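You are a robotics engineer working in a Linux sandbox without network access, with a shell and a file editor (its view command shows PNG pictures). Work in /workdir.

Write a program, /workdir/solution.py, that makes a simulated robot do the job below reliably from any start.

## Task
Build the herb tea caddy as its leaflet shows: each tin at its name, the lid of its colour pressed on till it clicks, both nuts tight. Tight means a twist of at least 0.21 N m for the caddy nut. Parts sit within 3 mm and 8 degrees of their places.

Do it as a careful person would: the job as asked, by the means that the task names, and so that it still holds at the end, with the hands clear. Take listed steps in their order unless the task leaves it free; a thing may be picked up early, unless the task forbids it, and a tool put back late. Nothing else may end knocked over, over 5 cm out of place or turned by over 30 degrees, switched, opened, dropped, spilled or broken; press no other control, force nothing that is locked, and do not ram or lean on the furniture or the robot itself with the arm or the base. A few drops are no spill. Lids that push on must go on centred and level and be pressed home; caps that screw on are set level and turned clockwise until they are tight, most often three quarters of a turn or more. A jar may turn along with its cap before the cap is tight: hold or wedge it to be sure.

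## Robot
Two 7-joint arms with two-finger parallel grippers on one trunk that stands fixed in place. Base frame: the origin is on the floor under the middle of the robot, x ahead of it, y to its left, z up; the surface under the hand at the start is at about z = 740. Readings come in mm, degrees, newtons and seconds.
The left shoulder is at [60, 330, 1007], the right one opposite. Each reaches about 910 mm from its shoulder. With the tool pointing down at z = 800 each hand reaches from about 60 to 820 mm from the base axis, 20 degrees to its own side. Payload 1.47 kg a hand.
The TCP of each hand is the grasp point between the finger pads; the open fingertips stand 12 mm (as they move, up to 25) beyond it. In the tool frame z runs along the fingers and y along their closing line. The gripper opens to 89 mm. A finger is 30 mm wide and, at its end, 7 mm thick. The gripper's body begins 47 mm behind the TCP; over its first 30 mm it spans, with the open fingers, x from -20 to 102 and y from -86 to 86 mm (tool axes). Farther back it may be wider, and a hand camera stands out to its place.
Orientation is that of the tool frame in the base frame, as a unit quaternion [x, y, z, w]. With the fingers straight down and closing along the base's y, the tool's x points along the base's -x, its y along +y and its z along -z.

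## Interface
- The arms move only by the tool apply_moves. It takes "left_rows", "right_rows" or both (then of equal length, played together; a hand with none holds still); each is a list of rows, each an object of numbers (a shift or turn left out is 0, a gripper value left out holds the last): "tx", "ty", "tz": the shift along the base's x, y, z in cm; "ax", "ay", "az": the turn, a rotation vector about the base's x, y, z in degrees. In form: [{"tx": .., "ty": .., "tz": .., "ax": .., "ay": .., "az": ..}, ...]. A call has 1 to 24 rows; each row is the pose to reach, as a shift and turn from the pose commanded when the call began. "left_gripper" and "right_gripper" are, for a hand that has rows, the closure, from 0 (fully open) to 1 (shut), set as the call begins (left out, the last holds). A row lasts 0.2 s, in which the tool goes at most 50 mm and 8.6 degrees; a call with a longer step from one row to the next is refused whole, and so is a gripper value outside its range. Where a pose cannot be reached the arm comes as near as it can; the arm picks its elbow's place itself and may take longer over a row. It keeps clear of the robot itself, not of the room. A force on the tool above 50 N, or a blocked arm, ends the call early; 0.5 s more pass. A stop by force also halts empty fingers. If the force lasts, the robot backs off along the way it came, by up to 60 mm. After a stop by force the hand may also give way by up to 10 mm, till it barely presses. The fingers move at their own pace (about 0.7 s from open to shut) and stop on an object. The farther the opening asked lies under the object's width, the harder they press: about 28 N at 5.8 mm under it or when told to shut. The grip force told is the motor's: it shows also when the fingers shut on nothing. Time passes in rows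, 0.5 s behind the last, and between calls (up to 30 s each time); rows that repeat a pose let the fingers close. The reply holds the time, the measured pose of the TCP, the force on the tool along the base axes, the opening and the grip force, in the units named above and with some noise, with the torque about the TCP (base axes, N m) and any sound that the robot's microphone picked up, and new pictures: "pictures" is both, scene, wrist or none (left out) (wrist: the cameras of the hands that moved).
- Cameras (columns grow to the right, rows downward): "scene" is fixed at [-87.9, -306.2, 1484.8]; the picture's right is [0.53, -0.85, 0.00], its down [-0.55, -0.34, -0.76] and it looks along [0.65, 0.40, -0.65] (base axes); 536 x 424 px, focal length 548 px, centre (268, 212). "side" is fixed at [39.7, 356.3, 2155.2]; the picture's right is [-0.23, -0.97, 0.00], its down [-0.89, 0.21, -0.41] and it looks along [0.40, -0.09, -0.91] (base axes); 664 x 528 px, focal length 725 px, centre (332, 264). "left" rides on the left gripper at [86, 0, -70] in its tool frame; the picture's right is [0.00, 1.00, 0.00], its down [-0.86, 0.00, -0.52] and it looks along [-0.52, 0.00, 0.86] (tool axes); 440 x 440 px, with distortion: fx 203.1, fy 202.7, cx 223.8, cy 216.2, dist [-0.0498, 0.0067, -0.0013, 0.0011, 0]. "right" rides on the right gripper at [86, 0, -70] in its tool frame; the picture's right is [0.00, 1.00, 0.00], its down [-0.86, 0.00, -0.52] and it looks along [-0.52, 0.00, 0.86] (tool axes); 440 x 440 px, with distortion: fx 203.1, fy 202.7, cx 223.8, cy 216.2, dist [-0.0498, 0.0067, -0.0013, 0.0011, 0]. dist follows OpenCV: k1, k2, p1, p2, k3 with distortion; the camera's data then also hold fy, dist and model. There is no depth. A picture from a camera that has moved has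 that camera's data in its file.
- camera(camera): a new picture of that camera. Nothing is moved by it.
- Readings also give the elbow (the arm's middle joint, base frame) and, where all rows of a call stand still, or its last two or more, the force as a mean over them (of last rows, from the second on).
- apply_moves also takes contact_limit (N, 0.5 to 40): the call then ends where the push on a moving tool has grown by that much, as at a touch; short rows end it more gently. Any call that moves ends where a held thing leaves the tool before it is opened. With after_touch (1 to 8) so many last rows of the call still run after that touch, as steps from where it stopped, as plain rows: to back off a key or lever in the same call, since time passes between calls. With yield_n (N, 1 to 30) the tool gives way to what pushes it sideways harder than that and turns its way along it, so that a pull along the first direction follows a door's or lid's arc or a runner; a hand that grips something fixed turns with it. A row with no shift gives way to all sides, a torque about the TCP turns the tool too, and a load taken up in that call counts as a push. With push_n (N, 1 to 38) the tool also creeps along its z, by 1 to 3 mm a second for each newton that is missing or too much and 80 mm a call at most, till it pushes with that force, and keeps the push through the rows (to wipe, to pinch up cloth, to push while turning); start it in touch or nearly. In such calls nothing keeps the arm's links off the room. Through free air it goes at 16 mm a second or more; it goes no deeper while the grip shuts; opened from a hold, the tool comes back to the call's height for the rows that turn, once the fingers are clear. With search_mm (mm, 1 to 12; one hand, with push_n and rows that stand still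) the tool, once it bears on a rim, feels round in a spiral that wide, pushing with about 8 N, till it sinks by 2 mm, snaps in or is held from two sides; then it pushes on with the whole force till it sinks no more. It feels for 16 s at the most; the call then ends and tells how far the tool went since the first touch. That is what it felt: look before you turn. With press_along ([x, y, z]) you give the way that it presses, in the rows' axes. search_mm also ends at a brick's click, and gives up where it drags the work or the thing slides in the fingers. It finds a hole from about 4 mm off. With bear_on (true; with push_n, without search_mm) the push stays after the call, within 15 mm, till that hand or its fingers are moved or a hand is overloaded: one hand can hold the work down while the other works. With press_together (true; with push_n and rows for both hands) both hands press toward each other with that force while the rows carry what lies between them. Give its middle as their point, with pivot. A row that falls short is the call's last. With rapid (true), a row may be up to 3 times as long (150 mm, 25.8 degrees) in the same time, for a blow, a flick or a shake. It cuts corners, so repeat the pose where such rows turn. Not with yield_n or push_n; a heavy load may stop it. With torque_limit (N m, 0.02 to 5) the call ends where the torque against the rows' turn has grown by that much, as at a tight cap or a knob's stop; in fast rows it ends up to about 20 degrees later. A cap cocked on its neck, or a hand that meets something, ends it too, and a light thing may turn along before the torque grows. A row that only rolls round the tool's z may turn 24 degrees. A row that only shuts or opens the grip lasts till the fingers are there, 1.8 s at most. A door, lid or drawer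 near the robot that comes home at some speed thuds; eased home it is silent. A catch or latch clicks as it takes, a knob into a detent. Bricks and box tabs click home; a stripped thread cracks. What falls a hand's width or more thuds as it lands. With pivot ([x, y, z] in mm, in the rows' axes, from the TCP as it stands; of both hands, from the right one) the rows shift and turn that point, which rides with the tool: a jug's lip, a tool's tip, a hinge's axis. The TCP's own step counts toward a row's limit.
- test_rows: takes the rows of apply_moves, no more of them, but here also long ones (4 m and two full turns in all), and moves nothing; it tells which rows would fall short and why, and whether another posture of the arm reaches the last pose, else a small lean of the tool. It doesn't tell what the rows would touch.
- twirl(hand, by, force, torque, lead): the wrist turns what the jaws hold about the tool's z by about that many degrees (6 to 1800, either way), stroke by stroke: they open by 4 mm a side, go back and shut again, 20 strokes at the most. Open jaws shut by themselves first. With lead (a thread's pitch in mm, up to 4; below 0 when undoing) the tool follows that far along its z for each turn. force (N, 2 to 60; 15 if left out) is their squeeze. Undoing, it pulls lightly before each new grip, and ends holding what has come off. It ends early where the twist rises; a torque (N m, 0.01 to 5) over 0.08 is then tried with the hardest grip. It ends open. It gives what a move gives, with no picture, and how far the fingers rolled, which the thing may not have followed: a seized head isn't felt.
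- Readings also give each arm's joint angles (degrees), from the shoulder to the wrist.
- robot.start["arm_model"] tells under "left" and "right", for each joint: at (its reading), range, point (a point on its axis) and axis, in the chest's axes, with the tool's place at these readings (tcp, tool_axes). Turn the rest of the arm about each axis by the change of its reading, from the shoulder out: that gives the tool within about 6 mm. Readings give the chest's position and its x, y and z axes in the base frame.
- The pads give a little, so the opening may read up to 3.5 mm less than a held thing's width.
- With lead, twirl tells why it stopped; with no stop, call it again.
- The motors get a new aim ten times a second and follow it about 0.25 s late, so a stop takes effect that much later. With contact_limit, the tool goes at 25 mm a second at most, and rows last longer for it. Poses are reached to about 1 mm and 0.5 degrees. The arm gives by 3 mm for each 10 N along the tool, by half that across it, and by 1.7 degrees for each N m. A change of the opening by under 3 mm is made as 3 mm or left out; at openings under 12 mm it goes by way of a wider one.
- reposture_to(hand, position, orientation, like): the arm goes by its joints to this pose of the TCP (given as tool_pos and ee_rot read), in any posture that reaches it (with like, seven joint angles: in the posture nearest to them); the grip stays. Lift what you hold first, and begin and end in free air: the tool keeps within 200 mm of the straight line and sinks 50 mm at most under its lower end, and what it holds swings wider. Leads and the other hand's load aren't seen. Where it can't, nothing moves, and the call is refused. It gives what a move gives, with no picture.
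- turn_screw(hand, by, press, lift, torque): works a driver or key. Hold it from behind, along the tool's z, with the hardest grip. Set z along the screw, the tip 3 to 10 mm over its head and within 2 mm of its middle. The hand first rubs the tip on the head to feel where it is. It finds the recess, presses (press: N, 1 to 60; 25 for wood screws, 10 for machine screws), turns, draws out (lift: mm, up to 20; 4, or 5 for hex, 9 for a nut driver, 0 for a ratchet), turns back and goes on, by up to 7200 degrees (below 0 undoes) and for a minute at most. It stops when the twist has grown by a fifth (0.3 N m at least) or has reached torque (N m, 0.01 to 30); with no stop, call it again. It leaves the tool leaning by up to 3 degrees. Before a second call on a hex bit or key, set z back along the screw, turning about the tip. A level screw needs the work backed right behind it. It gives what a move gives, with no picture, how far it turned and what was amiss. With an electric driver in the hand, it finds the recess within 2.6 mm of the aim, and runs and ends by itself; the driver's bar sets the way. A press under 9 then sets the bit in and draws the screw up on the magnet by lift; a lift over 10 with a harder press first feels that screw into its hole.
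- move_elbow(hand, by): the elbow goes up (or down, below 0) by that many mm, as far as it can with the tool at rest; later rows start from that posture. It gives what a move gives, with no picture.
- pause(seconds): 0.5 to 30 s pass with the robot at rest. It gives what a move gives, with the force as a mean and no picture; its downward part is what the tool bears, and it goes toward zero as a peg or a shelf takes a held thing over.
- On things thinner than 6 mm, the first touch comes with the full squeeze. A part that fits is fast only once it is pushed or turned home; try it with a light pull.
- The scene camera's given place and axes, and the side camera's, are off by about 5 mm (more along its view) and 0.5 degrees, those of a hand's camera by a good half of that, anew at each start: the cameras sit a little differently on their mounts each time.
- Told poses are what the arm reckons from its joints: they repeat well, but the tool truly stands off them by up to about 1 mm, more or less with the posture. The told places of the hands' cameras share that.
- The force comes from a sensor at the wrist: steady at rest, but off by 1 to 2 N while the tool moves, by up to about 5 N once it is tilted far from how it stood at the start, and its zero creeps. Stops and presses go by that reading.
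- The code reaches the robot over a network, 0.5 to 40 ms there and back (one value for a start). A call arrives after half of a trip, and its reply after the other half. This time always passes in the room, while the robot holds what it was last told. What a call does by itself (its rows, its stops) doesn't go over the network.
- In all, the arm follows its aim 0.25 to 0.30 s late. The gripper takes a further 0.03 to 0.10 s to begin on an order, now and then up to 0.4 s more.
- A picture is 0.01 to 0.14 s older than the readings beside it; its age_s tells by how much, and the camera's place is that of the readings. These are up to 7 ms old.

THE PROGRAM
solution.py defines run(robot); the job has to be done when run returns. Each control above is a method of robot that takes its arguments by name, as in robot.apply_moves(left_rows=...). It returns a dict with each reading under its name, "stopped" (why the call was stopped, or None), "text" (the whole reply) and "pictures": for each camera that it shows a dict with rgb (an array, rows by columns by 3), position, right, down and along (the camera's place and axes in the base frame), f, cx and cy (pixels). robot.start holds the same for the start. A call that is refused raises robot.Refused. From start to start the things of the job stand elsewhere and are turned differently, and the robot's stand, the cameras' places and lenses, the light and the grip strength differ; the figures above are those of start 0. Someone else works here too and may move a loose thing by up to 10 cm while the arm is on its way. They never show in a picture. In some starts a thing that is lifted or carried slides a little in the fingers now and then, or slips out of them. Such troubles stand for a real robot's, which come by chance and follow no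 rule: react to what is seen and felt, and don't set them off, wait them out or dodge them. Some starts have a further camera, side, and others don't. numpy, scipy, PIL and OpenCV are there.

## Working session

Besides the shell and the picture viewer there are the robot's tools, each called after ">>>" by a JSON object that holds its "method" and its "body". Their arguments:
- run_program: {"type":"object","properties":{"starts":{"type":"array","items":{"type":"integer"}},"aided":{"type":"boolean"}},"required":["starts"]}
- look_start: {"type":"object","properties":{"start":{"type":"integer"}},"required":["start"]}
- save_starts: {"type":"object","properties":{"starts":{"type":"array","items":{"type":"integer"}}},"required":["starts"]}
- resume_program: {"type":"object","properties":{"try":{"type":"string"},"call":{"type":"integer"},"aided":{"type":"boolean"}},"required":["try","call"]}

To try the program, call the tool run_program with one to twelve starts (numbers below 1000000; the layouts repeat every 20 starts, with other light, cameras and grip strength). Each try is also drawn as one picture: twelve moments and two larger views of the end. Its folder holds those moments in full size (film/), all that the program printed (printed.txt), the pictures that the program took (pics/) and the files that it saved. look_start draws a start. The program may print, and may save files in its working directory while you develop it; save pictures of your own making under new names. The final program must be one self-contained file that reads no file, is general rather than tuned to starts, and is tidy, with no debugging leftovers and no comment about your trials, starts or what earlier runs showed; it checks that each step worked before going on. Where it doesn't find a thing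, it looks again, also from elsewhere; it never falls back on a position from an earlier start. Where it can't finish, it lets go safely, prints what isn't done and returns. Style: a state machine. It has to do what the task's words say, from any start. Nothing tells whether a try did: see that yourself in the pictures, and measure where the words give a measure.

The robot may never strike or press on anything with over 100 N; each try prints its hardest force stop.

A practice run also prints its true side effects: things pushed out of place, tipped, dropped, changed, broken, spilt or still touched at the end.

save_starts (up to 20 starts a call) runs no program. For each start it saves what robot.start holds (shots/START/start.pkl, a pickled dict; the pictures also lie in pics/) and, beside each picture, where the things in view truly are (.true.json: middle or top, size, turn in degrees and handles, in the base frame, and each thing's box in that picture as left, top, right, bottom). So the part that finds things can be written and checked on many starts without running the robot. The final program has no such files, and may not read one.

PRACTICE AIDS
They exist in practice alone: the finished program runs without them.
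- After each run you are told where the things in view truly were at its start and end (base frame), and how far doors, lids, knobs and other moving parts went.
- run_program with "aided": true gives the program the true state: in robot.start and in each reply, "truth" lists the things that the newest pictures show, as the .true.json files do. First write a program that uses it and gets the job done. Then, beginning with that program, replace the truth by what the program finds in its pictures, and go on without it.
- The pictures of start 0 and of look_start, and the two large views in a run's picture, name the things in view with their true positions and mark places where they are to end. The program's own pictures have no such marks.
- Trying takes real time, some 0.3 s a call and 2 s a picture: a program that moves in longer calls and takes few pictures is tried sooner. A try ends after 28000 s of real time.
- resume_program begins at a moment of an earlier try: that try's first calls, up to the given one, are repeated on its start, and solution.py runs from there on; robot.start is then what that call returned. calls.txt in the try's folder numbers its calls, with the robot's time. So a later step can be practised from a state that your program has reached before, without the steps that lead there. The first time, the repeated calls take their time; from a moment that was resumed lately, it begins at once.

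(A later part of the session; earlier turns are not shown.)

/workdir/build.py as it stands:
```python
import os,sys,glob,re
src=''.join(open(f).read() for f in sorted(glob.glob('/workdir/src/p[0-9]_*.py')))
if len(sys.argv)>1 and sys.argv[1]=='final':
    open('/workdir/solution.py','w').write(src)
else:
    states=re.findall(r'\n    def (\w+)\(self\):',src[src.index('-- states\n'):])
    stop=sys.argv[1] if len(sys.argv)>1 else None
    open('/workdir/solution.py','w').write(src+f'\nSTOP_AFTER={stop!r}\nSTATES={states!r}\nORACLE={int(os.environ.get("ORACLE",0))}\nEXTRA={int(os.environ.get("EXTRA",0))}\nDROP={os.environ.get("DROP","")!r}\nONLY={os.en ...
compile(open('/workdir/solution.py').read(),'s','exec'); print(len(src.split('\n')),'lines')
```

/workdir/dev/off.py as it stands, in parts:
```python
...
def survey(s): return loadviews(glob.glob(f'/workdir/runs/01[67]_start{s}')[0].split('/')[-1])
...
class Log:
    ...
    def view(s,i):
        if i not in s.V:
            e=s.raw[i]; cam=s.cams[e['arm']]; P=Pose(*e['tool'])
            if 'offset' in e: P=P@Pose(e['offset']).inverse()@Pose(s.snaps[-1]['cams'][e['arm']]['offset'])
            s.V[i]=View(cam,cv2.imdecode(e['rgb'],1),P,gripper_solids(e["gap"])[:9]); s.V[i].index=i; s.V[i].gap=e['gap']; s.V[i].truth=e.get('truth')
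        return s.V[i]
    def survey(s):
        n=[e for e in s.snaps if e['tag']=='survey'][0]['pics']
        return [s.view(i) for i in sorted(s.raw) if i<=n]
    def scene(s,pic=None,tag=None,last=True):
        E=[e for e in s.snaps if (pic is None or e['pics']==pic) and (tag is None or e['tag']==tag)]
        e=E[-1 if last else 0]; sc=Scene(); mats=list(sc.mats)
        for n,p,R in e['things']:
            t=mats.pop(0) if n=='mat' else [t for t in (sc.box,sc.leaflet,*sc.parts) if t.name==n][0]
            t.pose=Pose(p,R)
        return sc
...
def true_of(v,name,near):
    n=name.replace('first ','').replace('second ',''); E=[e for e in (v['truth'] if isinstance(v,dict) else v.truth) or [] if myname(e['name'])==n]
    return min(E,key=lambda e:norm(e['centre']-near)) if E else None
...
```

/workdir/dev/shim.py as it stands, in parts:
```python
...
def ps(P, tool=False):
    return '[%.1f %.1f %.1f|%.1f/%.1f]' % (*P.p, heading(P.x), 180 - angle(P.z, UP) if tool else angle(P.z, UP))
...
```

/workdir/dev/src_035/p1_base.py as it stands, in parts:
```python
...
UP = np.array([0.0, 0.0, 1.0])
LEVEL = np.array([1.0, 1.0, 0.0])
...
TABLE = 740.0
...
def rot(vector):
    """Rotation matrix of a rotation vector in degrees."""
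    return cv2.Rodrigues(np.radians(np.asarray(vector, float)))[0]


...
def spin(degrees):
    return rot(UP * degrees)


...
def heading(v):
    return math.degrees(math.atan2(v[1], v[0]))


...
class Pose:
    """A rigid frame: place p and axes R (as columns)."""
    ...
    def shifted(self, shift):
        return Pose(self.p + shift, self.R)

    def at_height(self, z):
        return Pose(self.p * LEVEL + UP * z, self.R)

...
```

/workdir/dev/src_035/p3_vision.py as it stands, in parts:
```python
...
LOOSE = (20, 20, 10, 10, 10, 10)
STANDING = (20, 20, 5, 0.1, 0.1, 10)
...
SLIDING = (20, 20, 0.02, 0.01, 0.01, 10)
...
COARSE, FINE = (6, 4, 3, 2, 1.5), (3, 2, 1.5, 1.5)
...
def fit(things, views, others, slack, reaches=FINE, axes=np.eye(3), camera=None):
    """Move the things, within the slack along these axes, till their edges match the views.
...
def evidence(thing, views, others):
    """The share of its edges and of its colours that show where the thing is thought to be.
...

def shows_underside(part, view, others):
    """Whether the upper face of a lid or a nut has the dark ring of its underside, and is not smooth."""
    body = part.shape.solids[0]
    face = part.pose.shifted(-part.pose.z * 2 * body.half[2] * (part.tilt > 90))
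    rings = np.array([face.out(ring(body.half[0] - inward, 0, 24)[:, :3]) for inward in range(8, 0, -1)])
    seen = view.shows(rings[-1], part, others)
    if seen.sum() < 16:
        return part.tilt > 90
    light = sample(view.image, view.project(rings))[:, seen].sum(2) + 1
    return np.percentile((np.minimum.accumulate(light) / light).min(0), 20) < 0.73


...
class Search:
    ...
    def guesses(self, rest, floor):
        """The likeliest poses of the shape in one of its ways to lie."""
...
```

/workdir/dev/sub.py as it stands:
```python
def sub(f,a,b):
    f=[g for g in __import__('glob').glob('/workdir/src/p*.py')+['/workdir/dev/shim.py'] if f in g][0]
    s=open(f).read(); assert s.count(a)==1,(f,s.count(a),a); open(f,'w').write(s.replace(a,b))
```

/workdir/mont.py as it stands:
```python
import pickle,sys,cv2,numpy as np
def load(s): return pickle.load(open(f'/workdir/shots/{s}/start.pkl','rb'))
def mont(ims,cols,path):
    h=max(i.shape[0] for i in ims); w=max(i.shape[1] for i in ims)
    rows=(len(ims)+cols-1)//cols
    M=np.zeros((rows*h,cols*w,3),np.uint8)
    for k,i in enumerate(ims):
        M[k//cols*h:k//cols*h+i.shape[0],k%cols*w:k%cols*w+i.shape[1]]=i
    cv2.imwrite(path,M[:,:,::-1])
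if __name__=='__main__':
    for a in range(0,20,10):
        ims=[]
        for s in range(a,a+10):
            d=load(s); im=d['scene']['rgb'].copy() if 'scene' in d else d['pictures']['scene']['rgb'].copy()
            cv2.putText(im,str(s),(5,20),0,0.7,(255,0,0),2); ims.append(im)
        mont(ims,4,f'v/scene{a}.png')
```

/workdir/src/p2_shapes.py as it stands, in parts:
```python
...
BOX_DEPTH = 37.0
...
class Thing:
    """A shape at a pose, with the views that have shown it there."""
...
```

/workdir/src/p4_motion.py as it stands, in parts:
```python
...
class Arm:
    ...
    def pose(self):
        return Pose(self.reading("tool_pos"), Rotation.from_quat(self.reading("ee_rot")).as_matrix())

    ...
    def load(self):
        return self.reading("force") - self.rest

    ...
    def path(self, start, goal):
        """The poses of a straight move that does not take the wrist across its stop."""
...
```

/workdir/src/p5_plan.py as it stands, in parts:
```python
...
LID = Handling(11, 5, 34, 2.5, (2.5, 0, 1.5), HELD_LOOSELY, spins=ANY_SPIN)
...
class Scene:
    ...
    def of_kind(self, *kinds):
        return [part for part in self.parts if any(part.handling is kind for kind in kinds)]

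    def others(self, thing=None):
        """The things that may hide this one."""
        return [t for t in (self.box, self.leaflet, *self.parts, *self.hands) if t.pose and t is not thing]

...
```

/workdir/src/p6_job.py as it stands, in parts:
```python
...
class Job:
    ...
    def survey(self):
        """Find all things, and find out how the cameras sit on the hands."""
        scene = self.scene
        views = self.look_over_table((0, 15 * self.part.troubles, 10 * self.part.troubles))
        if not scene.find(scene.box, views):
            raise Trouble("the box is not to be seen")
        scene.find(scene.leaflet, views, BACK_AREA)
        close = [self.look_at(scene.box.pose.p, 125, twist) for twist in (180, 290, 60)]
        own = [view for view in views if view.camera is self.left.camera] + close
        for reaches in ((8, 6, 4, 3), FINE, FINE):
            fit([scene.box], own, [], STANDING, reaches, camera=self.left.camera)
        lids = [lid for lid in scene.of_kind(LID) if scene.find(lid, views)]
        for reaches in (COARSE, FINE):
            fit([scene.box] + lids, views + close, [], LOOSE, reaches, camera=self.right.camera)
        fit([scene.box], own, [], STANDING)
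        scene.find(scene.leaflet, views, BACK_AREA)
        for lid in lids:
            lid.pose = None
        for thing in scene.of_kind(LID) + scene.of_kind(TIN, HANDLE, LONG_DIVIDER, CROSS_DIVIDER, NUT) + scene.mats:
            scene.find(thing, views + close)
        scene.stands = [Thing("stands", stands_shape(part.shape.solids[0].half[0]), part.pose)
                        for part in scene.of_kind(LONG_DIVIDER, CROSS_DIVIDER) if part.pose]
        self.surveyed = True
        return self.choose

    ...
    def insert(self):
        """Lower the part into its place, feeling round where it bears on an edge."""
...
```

```bash
cd /workdir && for r in runs/03[3-7]*; do echo -n "$(basename $r) "; grep -m1 -h "true box" $r/printed.txt | tr -d '\n'; grep -h "^mount left" $r/printed.txt; done; python - <<'E'
import pickle,glob,json
for s in range(20):
    fs=glob.glob(f'/workdir/shots/{s}/pics/*scene*.true.json')
    if not fs: continue
    T=json.load(open(fs[0])); T=T if isinstance(T,list) else T.get('things',T)
    for t in T:
        if 'box' in t.get('name',''): print(s,t['centre'],t.get('foot_top_z'),end='; ')
E
W=190 ./lg 037_start130 'SURVEY' 50 | grep -v '^#'
```

```text
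033_start81         true box d[0.1 0.6 2. ] yaw-0.3mount left [ 86.2   0.6 -69.2]
033_start83         true box d[-0.7  1.2  0.9] yaw0.1mount left [ 84.7  -0.9 -71.7]
033_start85         true box d[-0.3 -0.9  0.2] yaw0.4mount left [ 84.6   4.  -65.9]
033_start87         true box d[-0.7  0.9  0.1] yaw-0.0mount left [ 82.3  -3.8 -72.2]
033_start91         true box d[-0.5  0.   0.6] yaw0.2mount left [ 91.1   1.5 -75. ]
034_start15         true box d[-0.6 -0.4  1.2] yaw0.3mount left [ 84.3   1.  -71.4]
034_start83         true box d[0.4 0.9 1. ] yaw0.2mount left [ 84.6  -1.1 -71.8]
035_start101         true box d[0.9 0.1 1.7] yaw-0.3mount left [ 90.1   1.  -71.9]
035_start103         true box d[ 0.4  0.1 -0.2] yaw0.0mount left [ 84.    0.9 -70.9]
035_start104         true box d[-0.6 -0.2  0.1] yaw-0.1mount left [ 88.1   0.9 -70.9]
035_start106         true box d[-0.4  0.4 -0.2] yaw-0.0mount left [ 86.5   0.4 -71.7]
035_start108         true box d[ 0.2 -0.   1.4] yaw0.0mount left [ 84.8   0.4 -71.6]
035_start111         true box d[-0.9  0.4  0.3] yaw0.3mount left [ 86.7  -0.  -70.7]
036_start100         true box d[-0.5 -0.4  1.9] yaw0.2mount left [ 87.3   0.9 -69.4]
036_start102         true box d[0.2 0.4 1.3] yaw0.2mount left [ 82.8  -1.1 -72.4]
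036_start105         true box d[-0.5 -0.1  1. ] yaw0.4mount left [ 85.    3.4 -73.1]
036_start107         true box d[-0.4 -0.4  1.1] yaw0.0mount left [ 87.2   3.6 -70.9]
036_start109         true box d[-0.2 -0.4  0.7] yaw-0.2mount left [ 85.5  -0.6 -68.8]
036_start110         true box d[0.2 0.1 0.7] yaw0.2mount left [ 84.6   2.2 -72. ]
036_start112         true box d[0.5 1.3 0.9] yaw-0.5mount left [ 84.9  -1.4 -71.4]
037_start113         true box d[-0.8  0.9  0.1] yaw0.2mount left [ 84.1   2.9 -73.2]
037_start114         true box d[-0.2  0.6  1.2] yaw0.5mount left [ 83.4   0.4 -71.9]
037_start115         true box d[-0.1 -0.8  0.1] yaw0.3mount left [ 87.6  -1.1 -69.9]
037_start116         true box d[1.  0.5 0. ] yaw0.6mount left [ 85.5  -0.6 -72.3]
037_start117         true box d[-0.3 -0.4  0.3] yaw0.2mount left [ 87.    0.4 -73.3]
037_start118         true box d[-0.1 -1.   0.8] yaw-0.3mount left [ 82.8   0.6 -70.8]
037_start119         true box d[ 0.4 -0.4  1.2] yaw0.4mount left [ 89.2  -1.6 -74.6]
037_start130         true box d[ 0.2 -1.8  3.2] yaw0.2mount left [ 85.1  -3.8 -73.4]
0 [554.0, 237.0, 774.0] [740.0, 809.0]; 1 [559.0, 239.0, 774.0] [740.0, 809.0]; 2 [630.0, 116.0, 774.0] [740.0, 809.0]; 3 [557.0, 243.0, 774.0] [740.0, 809.0]; 4 [553.0, 211.0, 774.0] [740.0, 809.0]; 5 [575.0, 186.0, 774.0] [740.0, 809.0]; 6 [612.0, 166.0, 774.0] [740.0, 809.0]; 7 [623.0, 293.0, 774.0] [740.0, 809.0]; 8 [557.0, 171.0, 774.0] [740.0, 809.0]; 9 [624.0, 82.0, 774.0] [740.0, 809.0]; 10 [630.0, 233.0, 774.0] [740.0, 809.0]; 11 [609.0, 261.0, 774.0] [740.0, 809.0]; 12 [635.0, 218.0, 774.0] [740.0, 809.0]; 13 [635.0, 193.0, 774.0] [740.0, 809.0]; 14 [518.0, 206.0, 774.0] [740.0, 809.0]; 15 [559.0, 102.0, 774.0] [740.0, 809.0]; 16 [628.0, 204.0, 774.0] [740.0, 809.0]; 17 [521.0, 200.0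, 774.0] [740.0, 809.0]; 18 [584.0, 327.0, 774.0] [740.0, 809.0]; 19 [597.0, 201.0, 774.0] [740.0, 809.0]; SURVEY: long divider  (t 0)
TRUTH [{'name': 'herb caddy box', 'centre': [630.0, 233.0, 774.0], 'size': [272.0, 148.0, 69.0], 'yaw': -27.0, 'tilt': 0, 'foot_top_z': [740.0, 809.0]}, {'name': 'long divider', 'centre': [5
find box e0.72 c0.71 [629.6 230.0 789.8|-26.8/0.2] 6s
find leaflet e0.54 c0.65 [841.7 216.8 744.0|0.6/0.0] 1s
find pink lid e0.75 c0.93 [515.7 32.2 765.8|-0.3/2.1] 3s
find green lid e0.67 c0.96 [515.2 -50.3 767.4|0.0/1.0] 3s
find yellow lid e0.78 c0.95 [500.4 -164.0 764.2|0.3/2.6] 2s
find orange lid e0.73 c0.91 [593.3 31.5 766.9|-0.0/1.5] 4s
find purple lid e0.66 c0.93 [592.8 -50.5 767.3|-0.2/1.5] 4s
find blue lid e0.79 c0.94 [571.4 -209.9 753.8|-0.0/0.1] 2s
find leaflet e0.75 c0.65 [841.9 219.5 747.4|-0.4/0.1] 1s
find pink lid e0.90 c0.95 [514.5 30.2 766.0|0.1/1.8] 5s
find green lid e0.88 c0.97 [514.1 -52.1 766.1|0.0/1.3] 3s
find yellow lid e0.92 c0.97 [497.8 -166.9 765.4|0.1/2.4] 3s
find orange lid e0.89 c0.95 [592.6 30.1 766.3|-0.0/1.1] 5s
find purple lid e0.85 c0.94 [592.1 -52.1 766.1|-0.1/0.5] 4s
find blue lid e0.86 c0.95 [569.1 -212.7 757.0|0.0/1.0] 2s
find long divider e0.78 c0.96 [596.9 570.3 788.6|90.9/0.2] 3s
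find first cross divider e0.71 c0.93 [675.9 643.7 790.3|90.3/0.4] 2s
find second cross divider e0.69 c0.90 [677.6 499.7 790.5|90.9/0.6] 3s
find pink tin e0.74 c0.75 [754.7 30.1 813.2|-0.1/0.3] 4s
find green tin e0.64 c0.74 [735.4 -59.0 812.5|0.0/0.2] 4s
find yellow tin e0.71 c0.69 [775.6 -144.6 813.3|-0.1/0.8] 4s
find orange tin e0.70 c0.71 [686.8 41.1 812.5|-0.2/0.9] 5s
find purple tin e0.72 c0.71 [658.0 -45.2 812.1|0.2/0.6] 4s
find blue tin e0.72 c0.78 [671.8 -134.3 811.6|-0.2/0.5] 4s
find handle e0.65 c0.63 [770.4 645.6 829.5|113.1/1.8] 4s
find first nut e0.77 c0.87 [535.6 508.8 763.2|-0.0/0.1] 2s
find second nut e0.80 c0.81 [529.8 563.9 762.7|0.0/0.1] 2s
find mat e0.62 c0.57 [640.6 569.9 750.7|0.8/0.0] 2s
```

```bash
cd /workdir && export OMP_NUM_THREADS=1 && sed -n 60,90p dev/off.py; cat > /tmp/t.py <<'E'
exec(open('/workdir/dev/f1.py').read())
import os
runs=sorted(os.path.basename(r) for r in glob.glob('runs/03[5-7]*'))[int(sys.argv[1])::2]
for run in runs:
    L=Log(run); cam=L.cams['left']; m0=cam.mount; res=[]
    for z in (None,789.0,789.6):
        cam.mount=m0; sc=L.scene(tag='survey'); own=[v for v in L.survey() if v.camera is cam]
        if z:
            sc.box.pose=Pose(sc.box.pose.p*LEVEL+UP*z, sc.box.pose.R)
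            for r in (COARSE,FINE,FINE): fit([sc.box],own,[],(20,20,.05,.1,.1,10),r,camera=cam)
        bz=sc.box.pose.p[2]; E={'box':[],'part':[],'in':[]}; ev=[]
        for r in L.refits:
            i=r['views'][-1]; e=L.raw[i]
            if len(r['views'])>1 or e['arm']!='left': continue
            k='box' if r['name']=='box' and e['state'][0]=='verify' else 'part' if e['state'][0] in('pick',) and 'lid' in r['name'] else 'in' if e['state'][0]=='verify' and 'lid' in r['name'] else None
            if not k: continue
            s=L.scene(pic=i); t=[t for t in s.others() if t.name==r['name']][0]; v=L.view(i); t.pose=Pose(*r['before'])
            if k!='part': t.pose=t.pose.shifted(UP*(bz-s.box.pose.p[2]))
            fit([t],[v],s.others(t),SLIDING,COARSE); T=true_of(v,t.name,t.middle)
            if T: E[k].append((t.middle-T['centre'])[:2]); ev.append(evidence(t,[v],s.others(t))[0])
        res.append('%.1f m%s '%(bz,cam.mount.p)+' '.join('%.2f'%np.sqrt((np.array(x)**2).sum(1).mean()) if x else '-' for x in E.values())+' e%.3f'%np.mean(ev))
    print(run[4:],' | '.join(res),flush=True)
E
python /tmp/t.py 0 > /tmp/o0 & python /tmp/t.py 1 > /tmp/o1; wait; cat /tmp/o0 /tmp/o1
```

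```text
        e=E[-1 if last else 0]; sc=Scene(); mats=list(sc.mats)
        for n,p,R in e['things']:
            t=mats.pop(0) if n=='mat' else [t for t in (sc.box,sc.leaflet,*sc.parts) if t.name==n][0]
            t.pose=Pose(p,R)
        return sc
def ps(P): return '[%.1f %.1f %.1f|%.0f/%.0f]' % (*P.p, heading(P.x), angle(P.z, UP)) if P else None
def true_of(v,name,near):
    n=name.replace('first ','').replace('second ',''); E=[e for e in (v['truth'] if isinstance(v,dict) else v.truth) or [] if myname(e['name'])==n]
    return min(E,key=lambda e:norm(e['centre']-near)) if E else None
R22=['022_start%d'%s for s in (42,45,49,53,54,57)]
start101 790.7 m[ 90.1   1.  -71.9] 1.55 0.68 1.67 e0.834 | 789.0 m[ 90.6   1.2 -69.8] 1.49 1.42 1.71 e0.858 | 789.6 m[ 90.5   1.1 -70.5] 1.51 0.83 1.68 e0.860
start104 789.1 m[ 88.1   0.9 -70.9] 0.65 0.69 0.68 e0.842 | 789.0 m[ 88.1   0.9 -70.7] 0.65 0.75 0.71 e0.838 | 789.6 m[ 87.9   0.9 -71.5] 0.64 0.68 0.63 e0.839
start108 790.4 m[ 84.8   0.4 -71.6] 0.56 0.66 0.67 e0.847 | 789.0 m[ 85.5   0.5 -69.8] 0.56 1.13 0.84 e0.851 | 789.6 m[ 85.2   0.4 -70.6] 0.56 0.64 0.76 e0.855
start100 790.9 m[ 87.3   0.9 -69.4] 0.46 2.16 1.00 e0.830 | 789.1 m[ 87.9   1.1 -67. ] 0.48 0.35 1.10 e0.859 | 789.7 m[ 87.8   1.  -67.8] 0.46 0.85 1.07 e0.861
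start105 790.0 m[ 85.    3.4 -73.1] 0.37 0.86 0.61 e0.858 | 789.0 m[ 85.4   3.4 -71.9] 0.37 0.77 0.69 e0.851 | 789.6 m[ 85.2   3.4 -72.6] 0.37 0.68 0.64 e0.861
start109 789.7 m[ 85.5  -0.6 -68.8] 0.52 0.84 0.61 e0.844 | 789.0 m[ 85.8  -0.6 -68. ] 0.53 0.82 0.69 e0.846 | 789.6 m[ 85.5  -0.6 -68.8] 0.52 0.84 0.63 e0.846
start112 789.9 m[ 84.9  -1.4 -71.4] 0.93 0.98 0.72 e0.870 | 789.0 m[ 85.3  -1.4 -70.3] 0.92 1.23 0.77 e0.865 | 789.6 m[ 85.1  -1.4 -71. ] 0.93 0.97 0.74 e0.870
start114 790.2 m[ 83.4   0.4 -71.9] 0.42 1.02 0.64 e0.842 | 789.0 m[ 83.9   0.6 -70.4] 0.40 0.87 0.69 e0.848 | 789.6 m[ 83.6   0.5 -71.2] 0.41 0.76 0.65 e0.841
start116 789.0 m[ 85.5  -0.6 -72.3] - - - enan | 789.0 m[ 85.5  -0.6 -72.3] - - - enan | 789.6 m[ 85.2  -0.6 -73. ] - - - enan
start118 789.8 m[ 82.8   0.6 -70.8] 0.75 0.38 0.61 e0.855 | 789.0 m[ 83.1   0.5 -69.9] 0.74 0.85 0.65 e0.854 | 789.6 m[ 82.9   0.5 -70.6] 0.75 0.39 0.62 e0.854
start130 792.2 m[ 85.1  -3.8 -73.4] 1.75 2.77 1.84 e0.768 | 789.1 m[ 86.8  -3.8 -69.2] 1.73 1.35 1.86 e0.828 | 789.7 m[ 86.5  -3.8 -70. ] 1.72 1.13 1.85 e0.821
start103 788.8 m[ 84.    0.9 -70.9] 0.52 0.99 0.58 e0.831 | 789.0 m[ 83.9   0.9 -71.2] 0.51 0.85 0.58 e0.840 | 789.6 m[ 83.7   0.9 -71.9] 0.51 0.61 0.55 e0.843
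start106 788.8 m[ 86.5   0.4 -71.7] 0.56 0.98 0.63 e0.850 | 789.0 m[ 86.4   0.3 -71.9] 0.56 0.96 0.65 e0.851 | 789.6 m[ 86.2   0.3 -72.6] 0.57 1.09 0.63 e0.856
start111 789.3 m[ 86.7  -0.  -70.7] 0.66 0.56 0.53 e0.841 | 789.0 m[ 86.9   0.  -70.3] 0.66 0.55 0.54 e0.843 | 789.6 m[ 86.6  -0.1 -71.1] 0.65 0.73 0.54 e0.840
start102 790.3 m[ 82.8  -1.1 -72.4] 0.88 1.59 1.02 e0.841 | 789.0 m[ 83.4  -1.1 -70.8] 0.86 1.16 1.08 e0.849 | 789.6 m[ 83.1  -1.1 -71.5] 0.87 1.26 1.05 e0.851
start107 790.1 m[ 87.2   3.6 -70.9] 0.63 0.51 0.88 e0.838 | 789.1 m[ 87.6   3.6 -69.6] 0.60 1.33 0.94 e0.836 | 789.6 m[ 87.3   3.6 -70.4] 0.62 0.77 0.90 e0.840
start110 789.7 m[ 84.6   2.2 -72. ] 0.86 0.87 0.35 e0.853 | 789.0 m[ 84.9   2.3 -71.1] 0.84 0.57 0.41 e0.849 | 789.6 m[ 84.6   2.2 -71.9] 0.85 0.78 0.37 e0.856
start113 789.1 m[ 84.1   2.9 -73.2] 1.27 1.09 0.64 e0.849 | 789.0 m[ 84.1   2.9 -73. ] 1.26 1.06 0.65 e0.849 | 789.6 m[ 83.9   2.9 -73.7] 1.27 1.29 0.62 e0.847
start115 789.1 m[ 87.6  -1.1 -69.9] 0.76 0.89 0.96 e0.850 | 789.0 m[ 87.7  -1.1 -69.7] 0.75 0.80 0.96 e0.851 | 789.6 m[ 87.4  -1.2 -70.5] 0.77 1.26 1.00 e0.853
start117 789.3 m[ 87.    0.4 -73.3] 0.53 0.88 0.45 e0.838 | 789.0 m[ 87.1   0.4 -72.9] 0.52 0.89 0.45 e0.838 | 789.6 m[ 86.9   0.4 -73.6] 0.54 0.99 0.42 e0.837
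start119 790.3 m[ 89.2  -1.6 -74.6] 1.06 0.76 1.01 e0.840 | 789.0 m[ 89.7  -1.5 -73. ] 1.07 1.82 1.12 e0.820 | 789.6 m[ 89.5  -1.6 -73.8] 1.05 1.19 1.05 e0.836
numpy/_core/fromnumeric.py:3860: RuntimeWarning: Mean of empty slice.
  return _methods._mean(a, axis=axis, dtype=dtype,
numpy/_core/_methods.py:144: RuntimeWarning: invalid value encountered in scalar divide
  ret = ret.dtype.type(ret / rcount)
```

```bash
cd /workdir && export OMP_NUM_THREADS=1 && cat > /tmp/e.py <<'E'
import sys; sys.path.insert(0,'dev')
from sub import sub
sub('p2','BOX_DEPTH = 37.0\n','BOX_HEIGHT, BOX_DEPTH = 49.7, 37.0\n')
sub('p5','''    def track_box(self, views):
        """Follow the box, with all that sits in it. Tells whether it is about where it was."""
        pose = self.box.pose
''','''    def stand_box(self):
        """The box stands level on the table."""
        self.box.pose = Pose(self.box.pose.p, spin(heading(self.box.pose.x))).at_height(TABLE + BOX_HEIGHT)
        return self.box.pose

    def track_box(self, views):
        """Follow the box, with all that sits in it. Tells whether it is about where it was."""
        pose = self.stand_box()
''')
sub('p6','''        for reaches in ((8, 6, 4, 3), FINE, FINE):
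            fit([scene.box], own, [], STANDING, reaches, camera=self.left.camera)
''','''        scene.stand_box()
        for reaches in ((8, 6, 4, 3), COARSE, FINE, FINE):
            fit([scene.box], own, [], SLIDING, reaches, camera=self.left.camera)
''')
sub('p6','''        fit([scene.box], own, [], STANDING)
''','''        scene.track_box(own)
''')
E
python /tmp/e.py; ONLY=divider,handle,nut python build.py; cat > /tmp/t.py <<'E'
exec(open('/workdir/dev/f1.py').read())
import os
rng=np.random.default_rng(0)
for run in ('037_start130','036_start100','037_start119','036_start105'):
    L=Log(run); cam=L.cams['left']; m0=cam.mount
    for k in range(4):
        cam.mount=m0@Pose(rng.normal(0,3.5,3),rot(rng.normal(0,.4,3))); d=cam.mount.p-m0.p
        sc=L.scene(tag='survey'); own=[v for v in L.survey() if v.camera is cam]
        fit([sc.box],own[:6],[],STANDING,COARSE); sc.stand_box()
        for reaches in ((8, 6, 4, 3), COARSE, FINE, FINE): fit([sc.box], own, [], SLIDING, reaches, camera=cam)
        print(run,d,cam.mount.p,ps(sc.box.pose),'%.2f'%evidence(sc.box,own,[])[0])
E
python /tmp/t.py
```

```text
2111 lines
037_start130 [-0.7  0.4  2.2] [ 86.5  -3.8 -70.1] [630.5 231.2 789.7|-27/0] 0.86
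037_start130 [-1.6  4.5 -3.8] [ 86.5  -3.8 -70.1] [630.5 231.2 789.7|-27/0] 0.86
037_start130 [ 2.9 -8.1 -3.3] [ 83.8 -13.3 -70.1] [629.1 241.8 789.7|-26/0] 0.71
037_start130 [-2.9  1.4 -2.2] [ 86.5  -3.8 -70.1] [630.5 231.2 789.7|-27/0] 0.86
036_start100 [ 1.1  3.2 -2.4] [ 87.7   0.9 -67.9] [553.9 237.0 789.7|18/0] 0.92
036_start100 [ 0.9 -3.5 -0.1] [ 87.7   1.  -67.9] [553.9 237.0 789.7|18/0] 0.92
036_start100 [-1.  -2.3  2.6] [ 87.7   1.  -67.9] [553.9 237.0 789.7|18/0] 0.91
036_start100 [-2.8  4.7 -0.6] [ 84.1   8.4 -67.9] [548.4 229.4 789.7|17/0] 0.70
037_start119 [-4.6  6.3 -1.4] [ 85.    3.3 -74.4] [592.8 196.5 789.7|-90/0] 0.77
037_start119 [-2.  -4.5  0.6] [ 90.4  -6.2 -73.7] [600.4 204.9 789.7|-89/0] 0.81
037_start119 [ 0.3 -1.5  7.3] [ 89.4  -1.6 -73.8] [598.0 200.5 789.7|-90/0] 0.94
037_start119 [-5.1  5.5 -0.5] [ 87.7   4.3 -74.1] [595.0 195.1 789.7|-90/0] 0.79
036_start105 [-1.4  3.6  6.6] [ 85.1   3.4 -72.7] [574.8 186.2 789.7|153/0] 0.92
036_start105 [-6.3  0.2 -3.1] [ 80.2   5.6 -73.6] [569.7 185.2 789.7|153/0] 0.76
036_start105 [-3.  -4.4  0.6] [ 85.2   3.4 -72.7] [574.8 186.2 789.7|153/0] 0.92
036_start105 [-3.9 -1.  -4.1] [ 85.1   3.4 -72.7] [574.8 186.2 789.7|153/0] 0.92
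```

```bash
cd /workdir && export OMP_NUM_THREADS=1 && cat > /tmp/e.py <<'E'
import sys; sys.path.insert(0,'dev')
from sub import sub
sub('p3','''def shows_underside(''','''def calibrate(camera, things, views, slack):
    """Find the camera's true place on its tool by the things in these views, from several first guesses."""
    mount, poses, results = camera.mount, [thing.pose for thing in things], []
    own = [view for view in views if view.camera is camera]
    for shift in [0 * UP] + [spin(a)[:, 0] * 5 for a in range(0, 360, 60)]:
        camera.mount, trials = mount.shifted(shift), list(map(Thing.at, things, poses))
        for reaches in ((8, 6, 4, 3), (3, 2, 1.5)):
            fit(trials, views, [], slack, reaches, camera=camera)
        results.append((sum(evidence(trial, own, [])[0] for trial in trials), camera.mount, trials))
    _, camera.mount, trials = max(results, key=first_item)
    fit(trials, views, [], slack, camera=camera)
    for thing, trial in zip(things, trials):
        thing.pose = trial.pose


def shows_underside(''')
sub('p6','''        for reaches in ((8, 6, 4, 3), COARSE, FINE, FINE):
            fit([scene.box], own, [], SLIDING, reaches, camera=self.left.camera)
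''','''        calibrate(self.left.camera, [scene.box], own, SLIDING)
''')
sub('p6','''        for reaches in (COARSE, FINE):
            fit([scene.box] + lids, views + close, [], LOOSE, reaches, camera=self.right.camera)
''','''        calibrate(self.right.camera, [scene.box] + lids, views + close, LOOSE)
''')
E
python /tmp/e.py; ONLY=divider,handle,nut python build.py; cat > /tmp/t.py <<'E'
exec(open('/workdir/dev/f1.py').read())
import os
rng=np.random.default_rng(int(sys.argv[1]))
for run in ('037_start130','036_start100','037_start119','036_start105','035_start101','037_start114')[int(sys.argv[1])::2]:
    L=Log(run); cam=L.cams['left']; m0=cam.mount; cr=L.cams['right']; r0=cr.mount
    for k in range(4):
        cam.mount=m0@Pose(rng.normal(0,3.5,3),rot(rng.normal(0,.4,3))); d=cam.mount.p-m0.p
        sc=L.scene(tag='survey'); V=L.survey(); own=[v for v in V if v.camera is cam]
        fit([sc.box],own[:6],[],STANDING,COARSE); sc.stand_box(); t=time.time()
        calibrate(cam,[sc.box],own,SLIDING)
        print(run,d,cam.mount.p,ps(sc.box.pose),'%.2f %.1fs'%(evidence(sc.box,own,[])[0],time.time()-t),end=' || ')
        cr.mount=r0@Pose(rng.normal(0,3.5,3),rot(rng.normal(0,.4,3))); d=cr.mount.p-r0.p
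        lids=[l for l in sc.of_kind(LID) if l.pose]
        for l in lids: fit([l],V[:11],[],LOOSE,COARSE)
        t=time.time(); calibrate(cr,[sc.box]+lids,V,LOOSE); print(d,cr.mount.p-r0.p,'%.1fs'%(time.time()-t),flush=True)
E
python /tmp/t.py 0 > /tmp/o0 & python /tmp/t.py 1 > /tmp/o1; wait; cat /tmp/o0 /tmp/o1
```

```text
2124 lines
037_start130 [-0.7  0.4  2.2] [ 86.5  -3.8 -70. ] [630.5 231.2 789.7|-27/0] 0.87 2.9s || [-1.6  4.6 -3.8] [-0.7 -0.2  1.9] 9.8s
037_start130 [ 2.9 -8.1 -3.3] [ 86.5  -3.8 -70.1] [630.5 231.2 789.7|-27/0] 0.86 2.8s || [-2.9  1.4 -2.3] [-0.7 -0.2  2. ] 9.8s
037_start130 [ 1.   3.2 -2.4] [ 86.5  -3.8 -70.1] [630.5 231.2 789.7|-27/0] 0.86 2.8s || [ 0.9 -3.5 -0.1] [-0.7 -0.2  2. ] 9.9s
037_start130 [-1.  -2.3  2.6] [ 86.5  -3.8 -70. ] [630.5 231.2 789.7|-27/0] 0.86 2.9s || [-2.8  4.7 -0.6] [-0.7 -0.2  1.9] 10.0s
037_start119 [-4.6  6.3 -1.4] [ 86.1   2.4 -74.3] [593.9 197.4 789.7|-90/0] 0.79 3.0s || [-2.  -4.5  0.6] [-5.4 -1.2 -1.3] 9.9s
037_start119 [ 0.3 -1.5  7.3] [ 89.4  -1.6 -73.8] [598.0 200.5 789.7|-90/0] 0.94 2.8s || [-5.1  5.6 -0.5] [ 0.  -0.2  0.4] 10.2s
037_start119 [-1.5  3.5  6.6] [ 89.4  -1.6 -73.8] [598.0 200.5 789.7|-90/0] 0.93 3.0s || [-6.4  0.2 -3. ] [ 0.  -0.2  0.4] 10.1s
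037_start119 [-2.9 -4.5  0.6] [ 89.4  -1.6 -73.8] [598.0 200.5 789.7|-90/0] 0.94 2.8s || [-4.  -1.  -4.1] [ 0.  -0.2  0.4] 10.3s
035_start101 [ 4.2  0.5 -3. ] [ 90.4   1.2 -70.5] [560.6 239.1 789.7|-166/0] 0.92 3.1s || [ 1.7 -0.6  4.5] [-0.  -0.2  1. ] 10.1s
035_start101 [-0.2 -7.9 -2.4] [ 90.4   1.2 -70.5] [560.7 239.1 789.7|-166/0] 0.92 3.0s || [-0.3  2.4  5.6] [ 0.  -0.2  1. ] 9.3s
035_start101 [-2.6  2.8 -1.3] [ 90.4   1.2 -70.5] [560.7 239.1 789.7|-166/0] 0.91 2.8s || [ 0.2 -5.  -2.2] [ 0.  -0.2  1. ] 9.5s
035_start101 [-3.9  1.3 -2.4] [ 90.4   1.2 -70.5] [560.7 239.1 789.7|-166/0] 0.91 2.9s || [-4.3 -8.3 -1.2] [-0.  -0.2  1. ] 9.1s
036_start100 [-3.1  1.2 -0.5] [ 87.7   1.  -67.9] [553.9 237.0 789.7|18/0] 0.92 3.0s || [-2.4 -1.9  0.1] [-0.1 -0.3  1. ] 9.3s
036_start100 [ 1.3 -2.6 -1.2] [ 87.7   1.  -67.9] [553.9 237.0 789.7|18/0] 0.92 2.8s || [ 0.8 -2.7  0.5] [-0.1 -0.3  1. ] 9.2s
036_start100 [ 5.9 -9.5  2.9] [ 88.1  -5.9 -67.8] [555.4 244.1 789.7|19/0] 0.76 2.8s || [4.  7.4 0.9] [ 6.1 -1.3  5.7] 9.4s
036_start100 [ 4.6 -1.8  3.5] [ 87.7   1.  -67.9] [553.9 237.0 789.7|18/0] 0.92 2.8s || [ 3.  -0.2  1.4] [-0.1 -0.3  1. ] 9.4s
036_start105 [-3.2  2.1 -0.7] [ 85.2   3.4 -72.7] [574.8 186.2 789.7|153/0] 0.92 2.9s || [1.6 3.1 4.7] [-0.1  0.   0.3] 10.3s
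036_start105 [ 1.   0.2 -3.4] [ 85.1   3.4 -72.7] [574.8 186.2 789.7|153/0] 0.92 2.7s || [ 0.7  0.8 -6.3] [-0.1 -0.1  0.2] 10.4s
036_start105 [-2.7 -2.8 -0.6] [ 85.2   3.4 -72.7] [574.8 186.2 789.7|153/0] 0.92 2.8s || [-0.1 -0.4  3.1] [-0.1  0.   0.2] 10.6s
036_start105 [-0.9  3.1 -3.2] [ 85.2   3.4 -72.7] [574.8 186.2 789.7|153/0] 0.92 2.7s || [-0.6  3.1 -0.8] [-0.1  0.   0.2] 10.6s
037_start114 [ 2.5 -0.5 -4.3] [ 83.6   0.5 -71.3] [518.2 205.9 789.7|93/0] 0.92 2.8s || [-4.2 -0.4  2.4] [-0.2 -0.   0.4] 10.2s
037_start114 [ 1.6  6.1 -1.9] [ 83.6   0.5 -71.3] [518.2 206.0 789.7|93/0] 0.92 2.8s || [ 1.3  0.1 -2.2] [-0.1 -0.   0.4] 9.9s
037_start114 [ 9.   5.3 -4.7] [ 83.6   0.5 -71.3] [518.2 206.0 789.7|93/0] 0.92 2.8s || [-0.3 -4.4 -3.6] [-0.2 -0.   0.4] 10.0s
037_start114 [-0.5 -1.4 -1. ] [ 83.6   0.5 -71.3] [518.2 206.0 789.7|93/0] 0.92 2.7s || [ 5.3 -0.  -1.2] [-0.1 -0.   0.4] 9.7s
```

```bash
cd /workdir && export OMP_NUM_THREADS=1 && cat > /tmp/e.py <<'E'
import sys; sys.path.insert(0,'dev')
from sub import sub
sub('p3','[spin(a)[:, 0] * 5 for a in range(0, 360, 60)]','[spin(a)[:, 0] * (9 if a % 60 else 4.5) for a in range(0, 360, 30)]')
E
python /tmp/e.py; ONLY=divider,handle,nut python build.py
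```

```text
2124 lines
```

>>> {"method": "run_program", "body": {"starts": [116,130,107], "aided": true}}

```text
start 116: the program ran to its end; ended at 257 s after 134 calls; force stops 0; side effects: none; picture: runs/038_start116/film.png
truly, at the start (base frame, mm): herb caddy box middle [628.0, 204.0, 774.0], turned -91.0 degrees; long divider middle [591.0, 512.0, 767.0], turned -89.0 degrees; cross divider middle [669.0, 586.0, 767.0], turned -89.0 degrees; cross divider middle [672.0, 442.0, 767.0], turned -89.0 degrees; chamomile tin middle [778.0, -198.0, 779.0], turned -95.0 degrees; mint tin middle [816.0, -101.0, 774.0], turned 24.0 degrees; horchata tin middle [745.0, -19.0, 779.0], turned -164.0 degrees; aniseed tin middle [673.0, -182.0, 779.0], turned -90.0 degrees; guayusa tin middle [673.0, -100.0, 779.0], turned -90.0 degrees; verbena tin middle [673.0, -18.0, 779.0], turned -90.0 degrees; caddy handle middle [628.0, 563.0, 786.0], turned 92.0 degrees; yellow tin lid middle [505.0, -225.0, 756.0], turned -171.0 degrees; green tin lid middle [515.0, -100.0, 756.0], turned -90.0 degrees; pink tin lid middle [515.0, -18.0, 756.0], turned -90.0 degrees; blue tin lid middle [584.0, -257.0, 747.0], turned 80.0 degrees; purple tin lid middle [593.0, -100.0, 756.0], turned -90.0 degrees
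truly, at the end (base frame, mm): herb caddy box middle [628.0, 204.0, 774.0], turned -91.0 degrees; long divider middle [602.0, 512.0, 767.0], turned -88.0 degrees; cross divider middle [679.0, 587.0, 767.0], turned -88.0 degrees; cross divider middle [685.0, 443.0, 767.0], turned -88.0 degrees; chamomile tin middle [778.0, -198.0, 779.0], turned -95.0 degrees; mint tin middle [816.0, -101.0, 774.0], turned 24.0 degrees; horchata tin middle [745.0, -19.0, 779.0], turned -164.0 degrees; aniseed tin middle [673.0, -182.0, 779.0], turned -90.0 degrees; guayusa tin middle [673.0, -100.0, 779.0], turned -90.0 degrees; verbena tin middle [673.0, -18.0, 779.0], turned -90.0 degrees; caddy handle middle [635.0, 563.0, 786.0], turned 95.0 degrees; yellow tin lid middle [505.0, -225.0, 756.0], turned -171.0 degrees; green tin lid middle [515.0, -100.0, 756.0], turned -90.0 degrees; pink tin lid middle [515.0, -18.0, 756.0], turned -90.0 degrees; blue tin lid middle [584.0, -257.0, 747.0], turned 80.0 degrees; purple tin lid middle [593.0, -100.0, 756.0], turned -90.0 degrees
                                                                                                                                                                                                                                                                                                                                                                                                                                                                                                                                                                                                                                                                                                                                                                                                                                                                                                                                                                                                                                                                                                                                                                                                                                                                                                                                                                   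                                                                                                                                                                                                                                                                                                                                                                                                                                                                                                                                              
J [ 45.5  44.2  28.8 161.8  22.   86.9 116.3] rss 354 MB
SUMMARY calls 134 pics 30 clock 256 cpu 107 searches 0; skipped None; miss None; not done ['long divider', 'first cross divider', 'second cross divider']; troubles ['long divider/pick: the fingers met something on the way down', 'long divider/pick: the fingers met something on the way down', 'long divider/lift: it does not come free', 'long divider/lift: it does not come free', 'long divider/lift: it does not come free', 'long divider/lift: it does not come free', 'long divider/lift: it does not come free', 'long divider/lift: it does not come free', 'long divider/lift: it does not come free']

start 130: the program ran to its end; ended at 420 s after 205 calls; force stops 0; side effects: none; picture: runs/038_start130/film.png
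truly, at the start (base frame, mm): herb caddy box middle [630.0, 233.0, 774.0], turned -27.0 degrees; long divider middle [596.0, 572.0, 767.0], turned -89.0 degrees; cross divider middle [675.0, 645.0, 767.0], turned -89.0 degrees; cross divider middle [677.0, 501.0, 767.0], turned -89.0 degrees; chamomile tin middle [776.0, -143.0, 779.0], turned -13.0 degrees; mint tin middle [736.0, -57.0, 779.0], turned 173.0 degrees; horchata tin middle [755.0, 32.0, 779.0], turned -90.0 degrees; aniseed tin middle [673.0, -132.0, 779.0], turned -90.0 degrees; guayusa tin middle [659.0, -43.0, 779.0], turned 167.0 degrees; verbena tin middle [687.0, 44.0, 779.0], turned 116.0 degrees; caddy handle middle [770.0, 646.0, 786.0], turned 114.0 degrees; yellow tin lid middle [499.0, -165.0, 756.0], turned 156.0 degrees; green tin lid middle [515.0, -50.0, 756.0], turned -90.0 degrees; pink tin lid middle [515.0, 32.0, 756.0], turned -90.0 degrees; blue tin lid middle [570.0, -211.0, 747.0], turned 178.0 degrees; purple tin lid middle [593.0, -50.0, 756.0], turned -90.0 degrees
truly, at the end (base frame, mm): herb caddy box middle [631.0, 233.0, 774.0], turned -27.0 degrees; long divider middle [631.0, 233.0, 770.0], turned 153.0 degrees; cross divider middle [657.0, 219.0, 770.0], turned -117.0 degrees; cross divider middle [574.0, -79.0, 753.0], turned 0.0 degrees; chamomile tin middle [776.0, -143.0, 779.0], turned -13.0 degrees; mint tin middle [736.0, -57.0, 779.0], turned 173.0 degrees; horchata tin middle [755.0, 32.0, 779.0], turned -90.0 degrees; aniseed tin middle [673.0, -132.0, 779.0], turned -90.0 degrees; guayusa tin middle [627.0, 397.0, 770.0], turned 168.0 degrees; verbena tin middle [687.0, 44.0, 779.0], turned 116.0 degrees; caddy handle middle [770.0, 646.0, 786.0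], turned 114.0 degrees; yellow tin lid middle [499.0, -165.0, 756.0], turned 156.0 degrees; green tin lid middle [707.0, 358.0, 747.0], turned -45.0 degrees; pink tin lid middle [515.0, 32.0, 756.0], turned -90.0 degrees; blue tin lid middle [570.0, -211.0, 747.0], turned 178.0 degrees; purple tin lid middle [497.0, 397.0, 747.0], turned -23.0 degrees
                                                                                                                                                                                                                                                                                                                                                                                                                                                                                                                                                                                                                                                                                                                                                                                                                                                                                                                                                                                                                                                                                                                                                                                                                                                                                                                                                                                                                                                                                                                                                                                                                                            
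J [ 51.5  65.2  74.7 162.6  45.2  89.2 175.5] rss 387 MB
SUMMARY calls 205 pics 51 clock 420 cpu 154 searches 3; skipped None; miss None; not done ['second cross divider', 'handle', 'first nut']; troubles ['second cross divider/aim: the second cross divider left the fingers', 'second cross divider/hold_out: the second cross divider left the fingers', 'green lid/lift: the green lid left the fingers', 'purple lid/set_down: something is in the way on the spot', 'purple lid/set_aside: there is no room to set it down', 'purple lid/set_aside: there is no room to set it down', 'purple lid/set_aside: there is no room to set it down', 'purple lid/set_aside: there is no room to set it down', 'purple lid/set_aside: there is no room to set it down', 'purple lid/set_aside: there is no room to set it down', 'purple lid/set_aside: there is no room to set it down', 'purple lid/set_aside: there is no room to set it down']

start 107: the program ran to its end; ended at 626 s after 320 calls; force stops 0; side effects: none; picture: runs/038_start107/film.png
truly, at the start (base frame, mm): herb caddy box middle [623.0, 293.0, 774.0], turned -89.0 degrees; long divider middle [586.0, 608.0, 767.0], turned -92.0 degrees; cross divider middle [669.0, 677.0, 767.0], turned -92.0 degrees; cross divider middle [663.0, 533.0, 767.0], turned -92.0 degrees; chamomile tin middle [757.0, -92.0, 779.0], turned 96.0 degrees; mint tin middle [818.0, 4.0, 770.0], turned 64.0 degrees; horchata tin middle [775.0, 100.0, 779.0], turned -81.0 degrees; aniseed tin middle [673.0, -82.0, 779.0], turned -90.0 degrees; guayusa tin middle [673.0, 0.0, 779.0], turned -90.0 degrees; verbena tin middle [695.0, 80.0, 779.0], turned 166.0 degrees; caddy handle middle [716.0, 630.0, 790.0], turned 94.0 degrees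; yellow tin lid middle [509.0, -71.0, 756.0], turned 160.0 degrees; green tin lid middle [515.0, 0.0, 756.0], turned -90.0 degrees; pink tin lid middle [515.0, 82.0, 756.0], turned -90.0 degrees; blue tin lid middle [551.0, -164.0, 747.0], turned 97.0 degrees; purple tin lid middle [593.0, 0.0, 756.0], turned -90.0 degrees
truly, at the end (base frame, mm): herb caddy box middle [619.0, 291.0, 774.0], turned -89.0 degrees; long divider middle [619.0, 292.0, 770.0], turned 91.0 degrees; cross divider middle [620.0, 262.0, 770.0], turned -179.0 degrees; cross divider middle [619.0, 322.0, 770.0], turned -180.0 degrees; chamomile tin middle [757.0, -92.0, 779.0], turned 96.0 degrees; mint tin middle [818.0, 4.0, 770.0], turned 64.0 degrees; horchata tin middle [775.0, 100.0, 779.0], turned -81.0 degrees; aniseed tin middle [673.0, -82.0, 779.0], turned -90.0 degrees; guayusa tin middle [673.0, 0.0, 779.0], turned -90.0 degrees; verbena tin middle [695.0, 80.0, 779.0], turned 166.0 degrees; caddy handle middle [619.0, 292.0, 831.0], turned -89.0 degrees; yellow tin lid middle [509.0, -71.0, 756.0], turned 160.0 degrees; green tin lid middle [515.0, 0.0, 756.0], turned -90.0 degrees; pink tin lid middle [515.0, 82.0, 756.0], turned -90.0 degrees; blue tin lid middle [551.0, -164.0, 747.0], turned 97.0 degrees; purple tin lid middle [593.0, 0.0, 756.0], turned -90.0 degrees
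                                                                                                                                                                                                                                                                                                                                                                                                                                                                                                                                                                                                                                                                                                                                                                                                                                                                                                                                                                                                                                                                                                                                                                                                                                                                                                                                                                                                                                                                                                                                                                                                                                                                                                                                                                                                                                                                                                                                                                                                                                                                                                                                                                                                                                                                                                                                                                                                                              
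J [ 42.8  55.4  28.1 161.8  20.2  85.3 112.9] rss 354 MB
SUMMARY calls 320 pics 38 clock 626 cpu 112 searches 0; skipped None; miss None; not done []; troubles None
```

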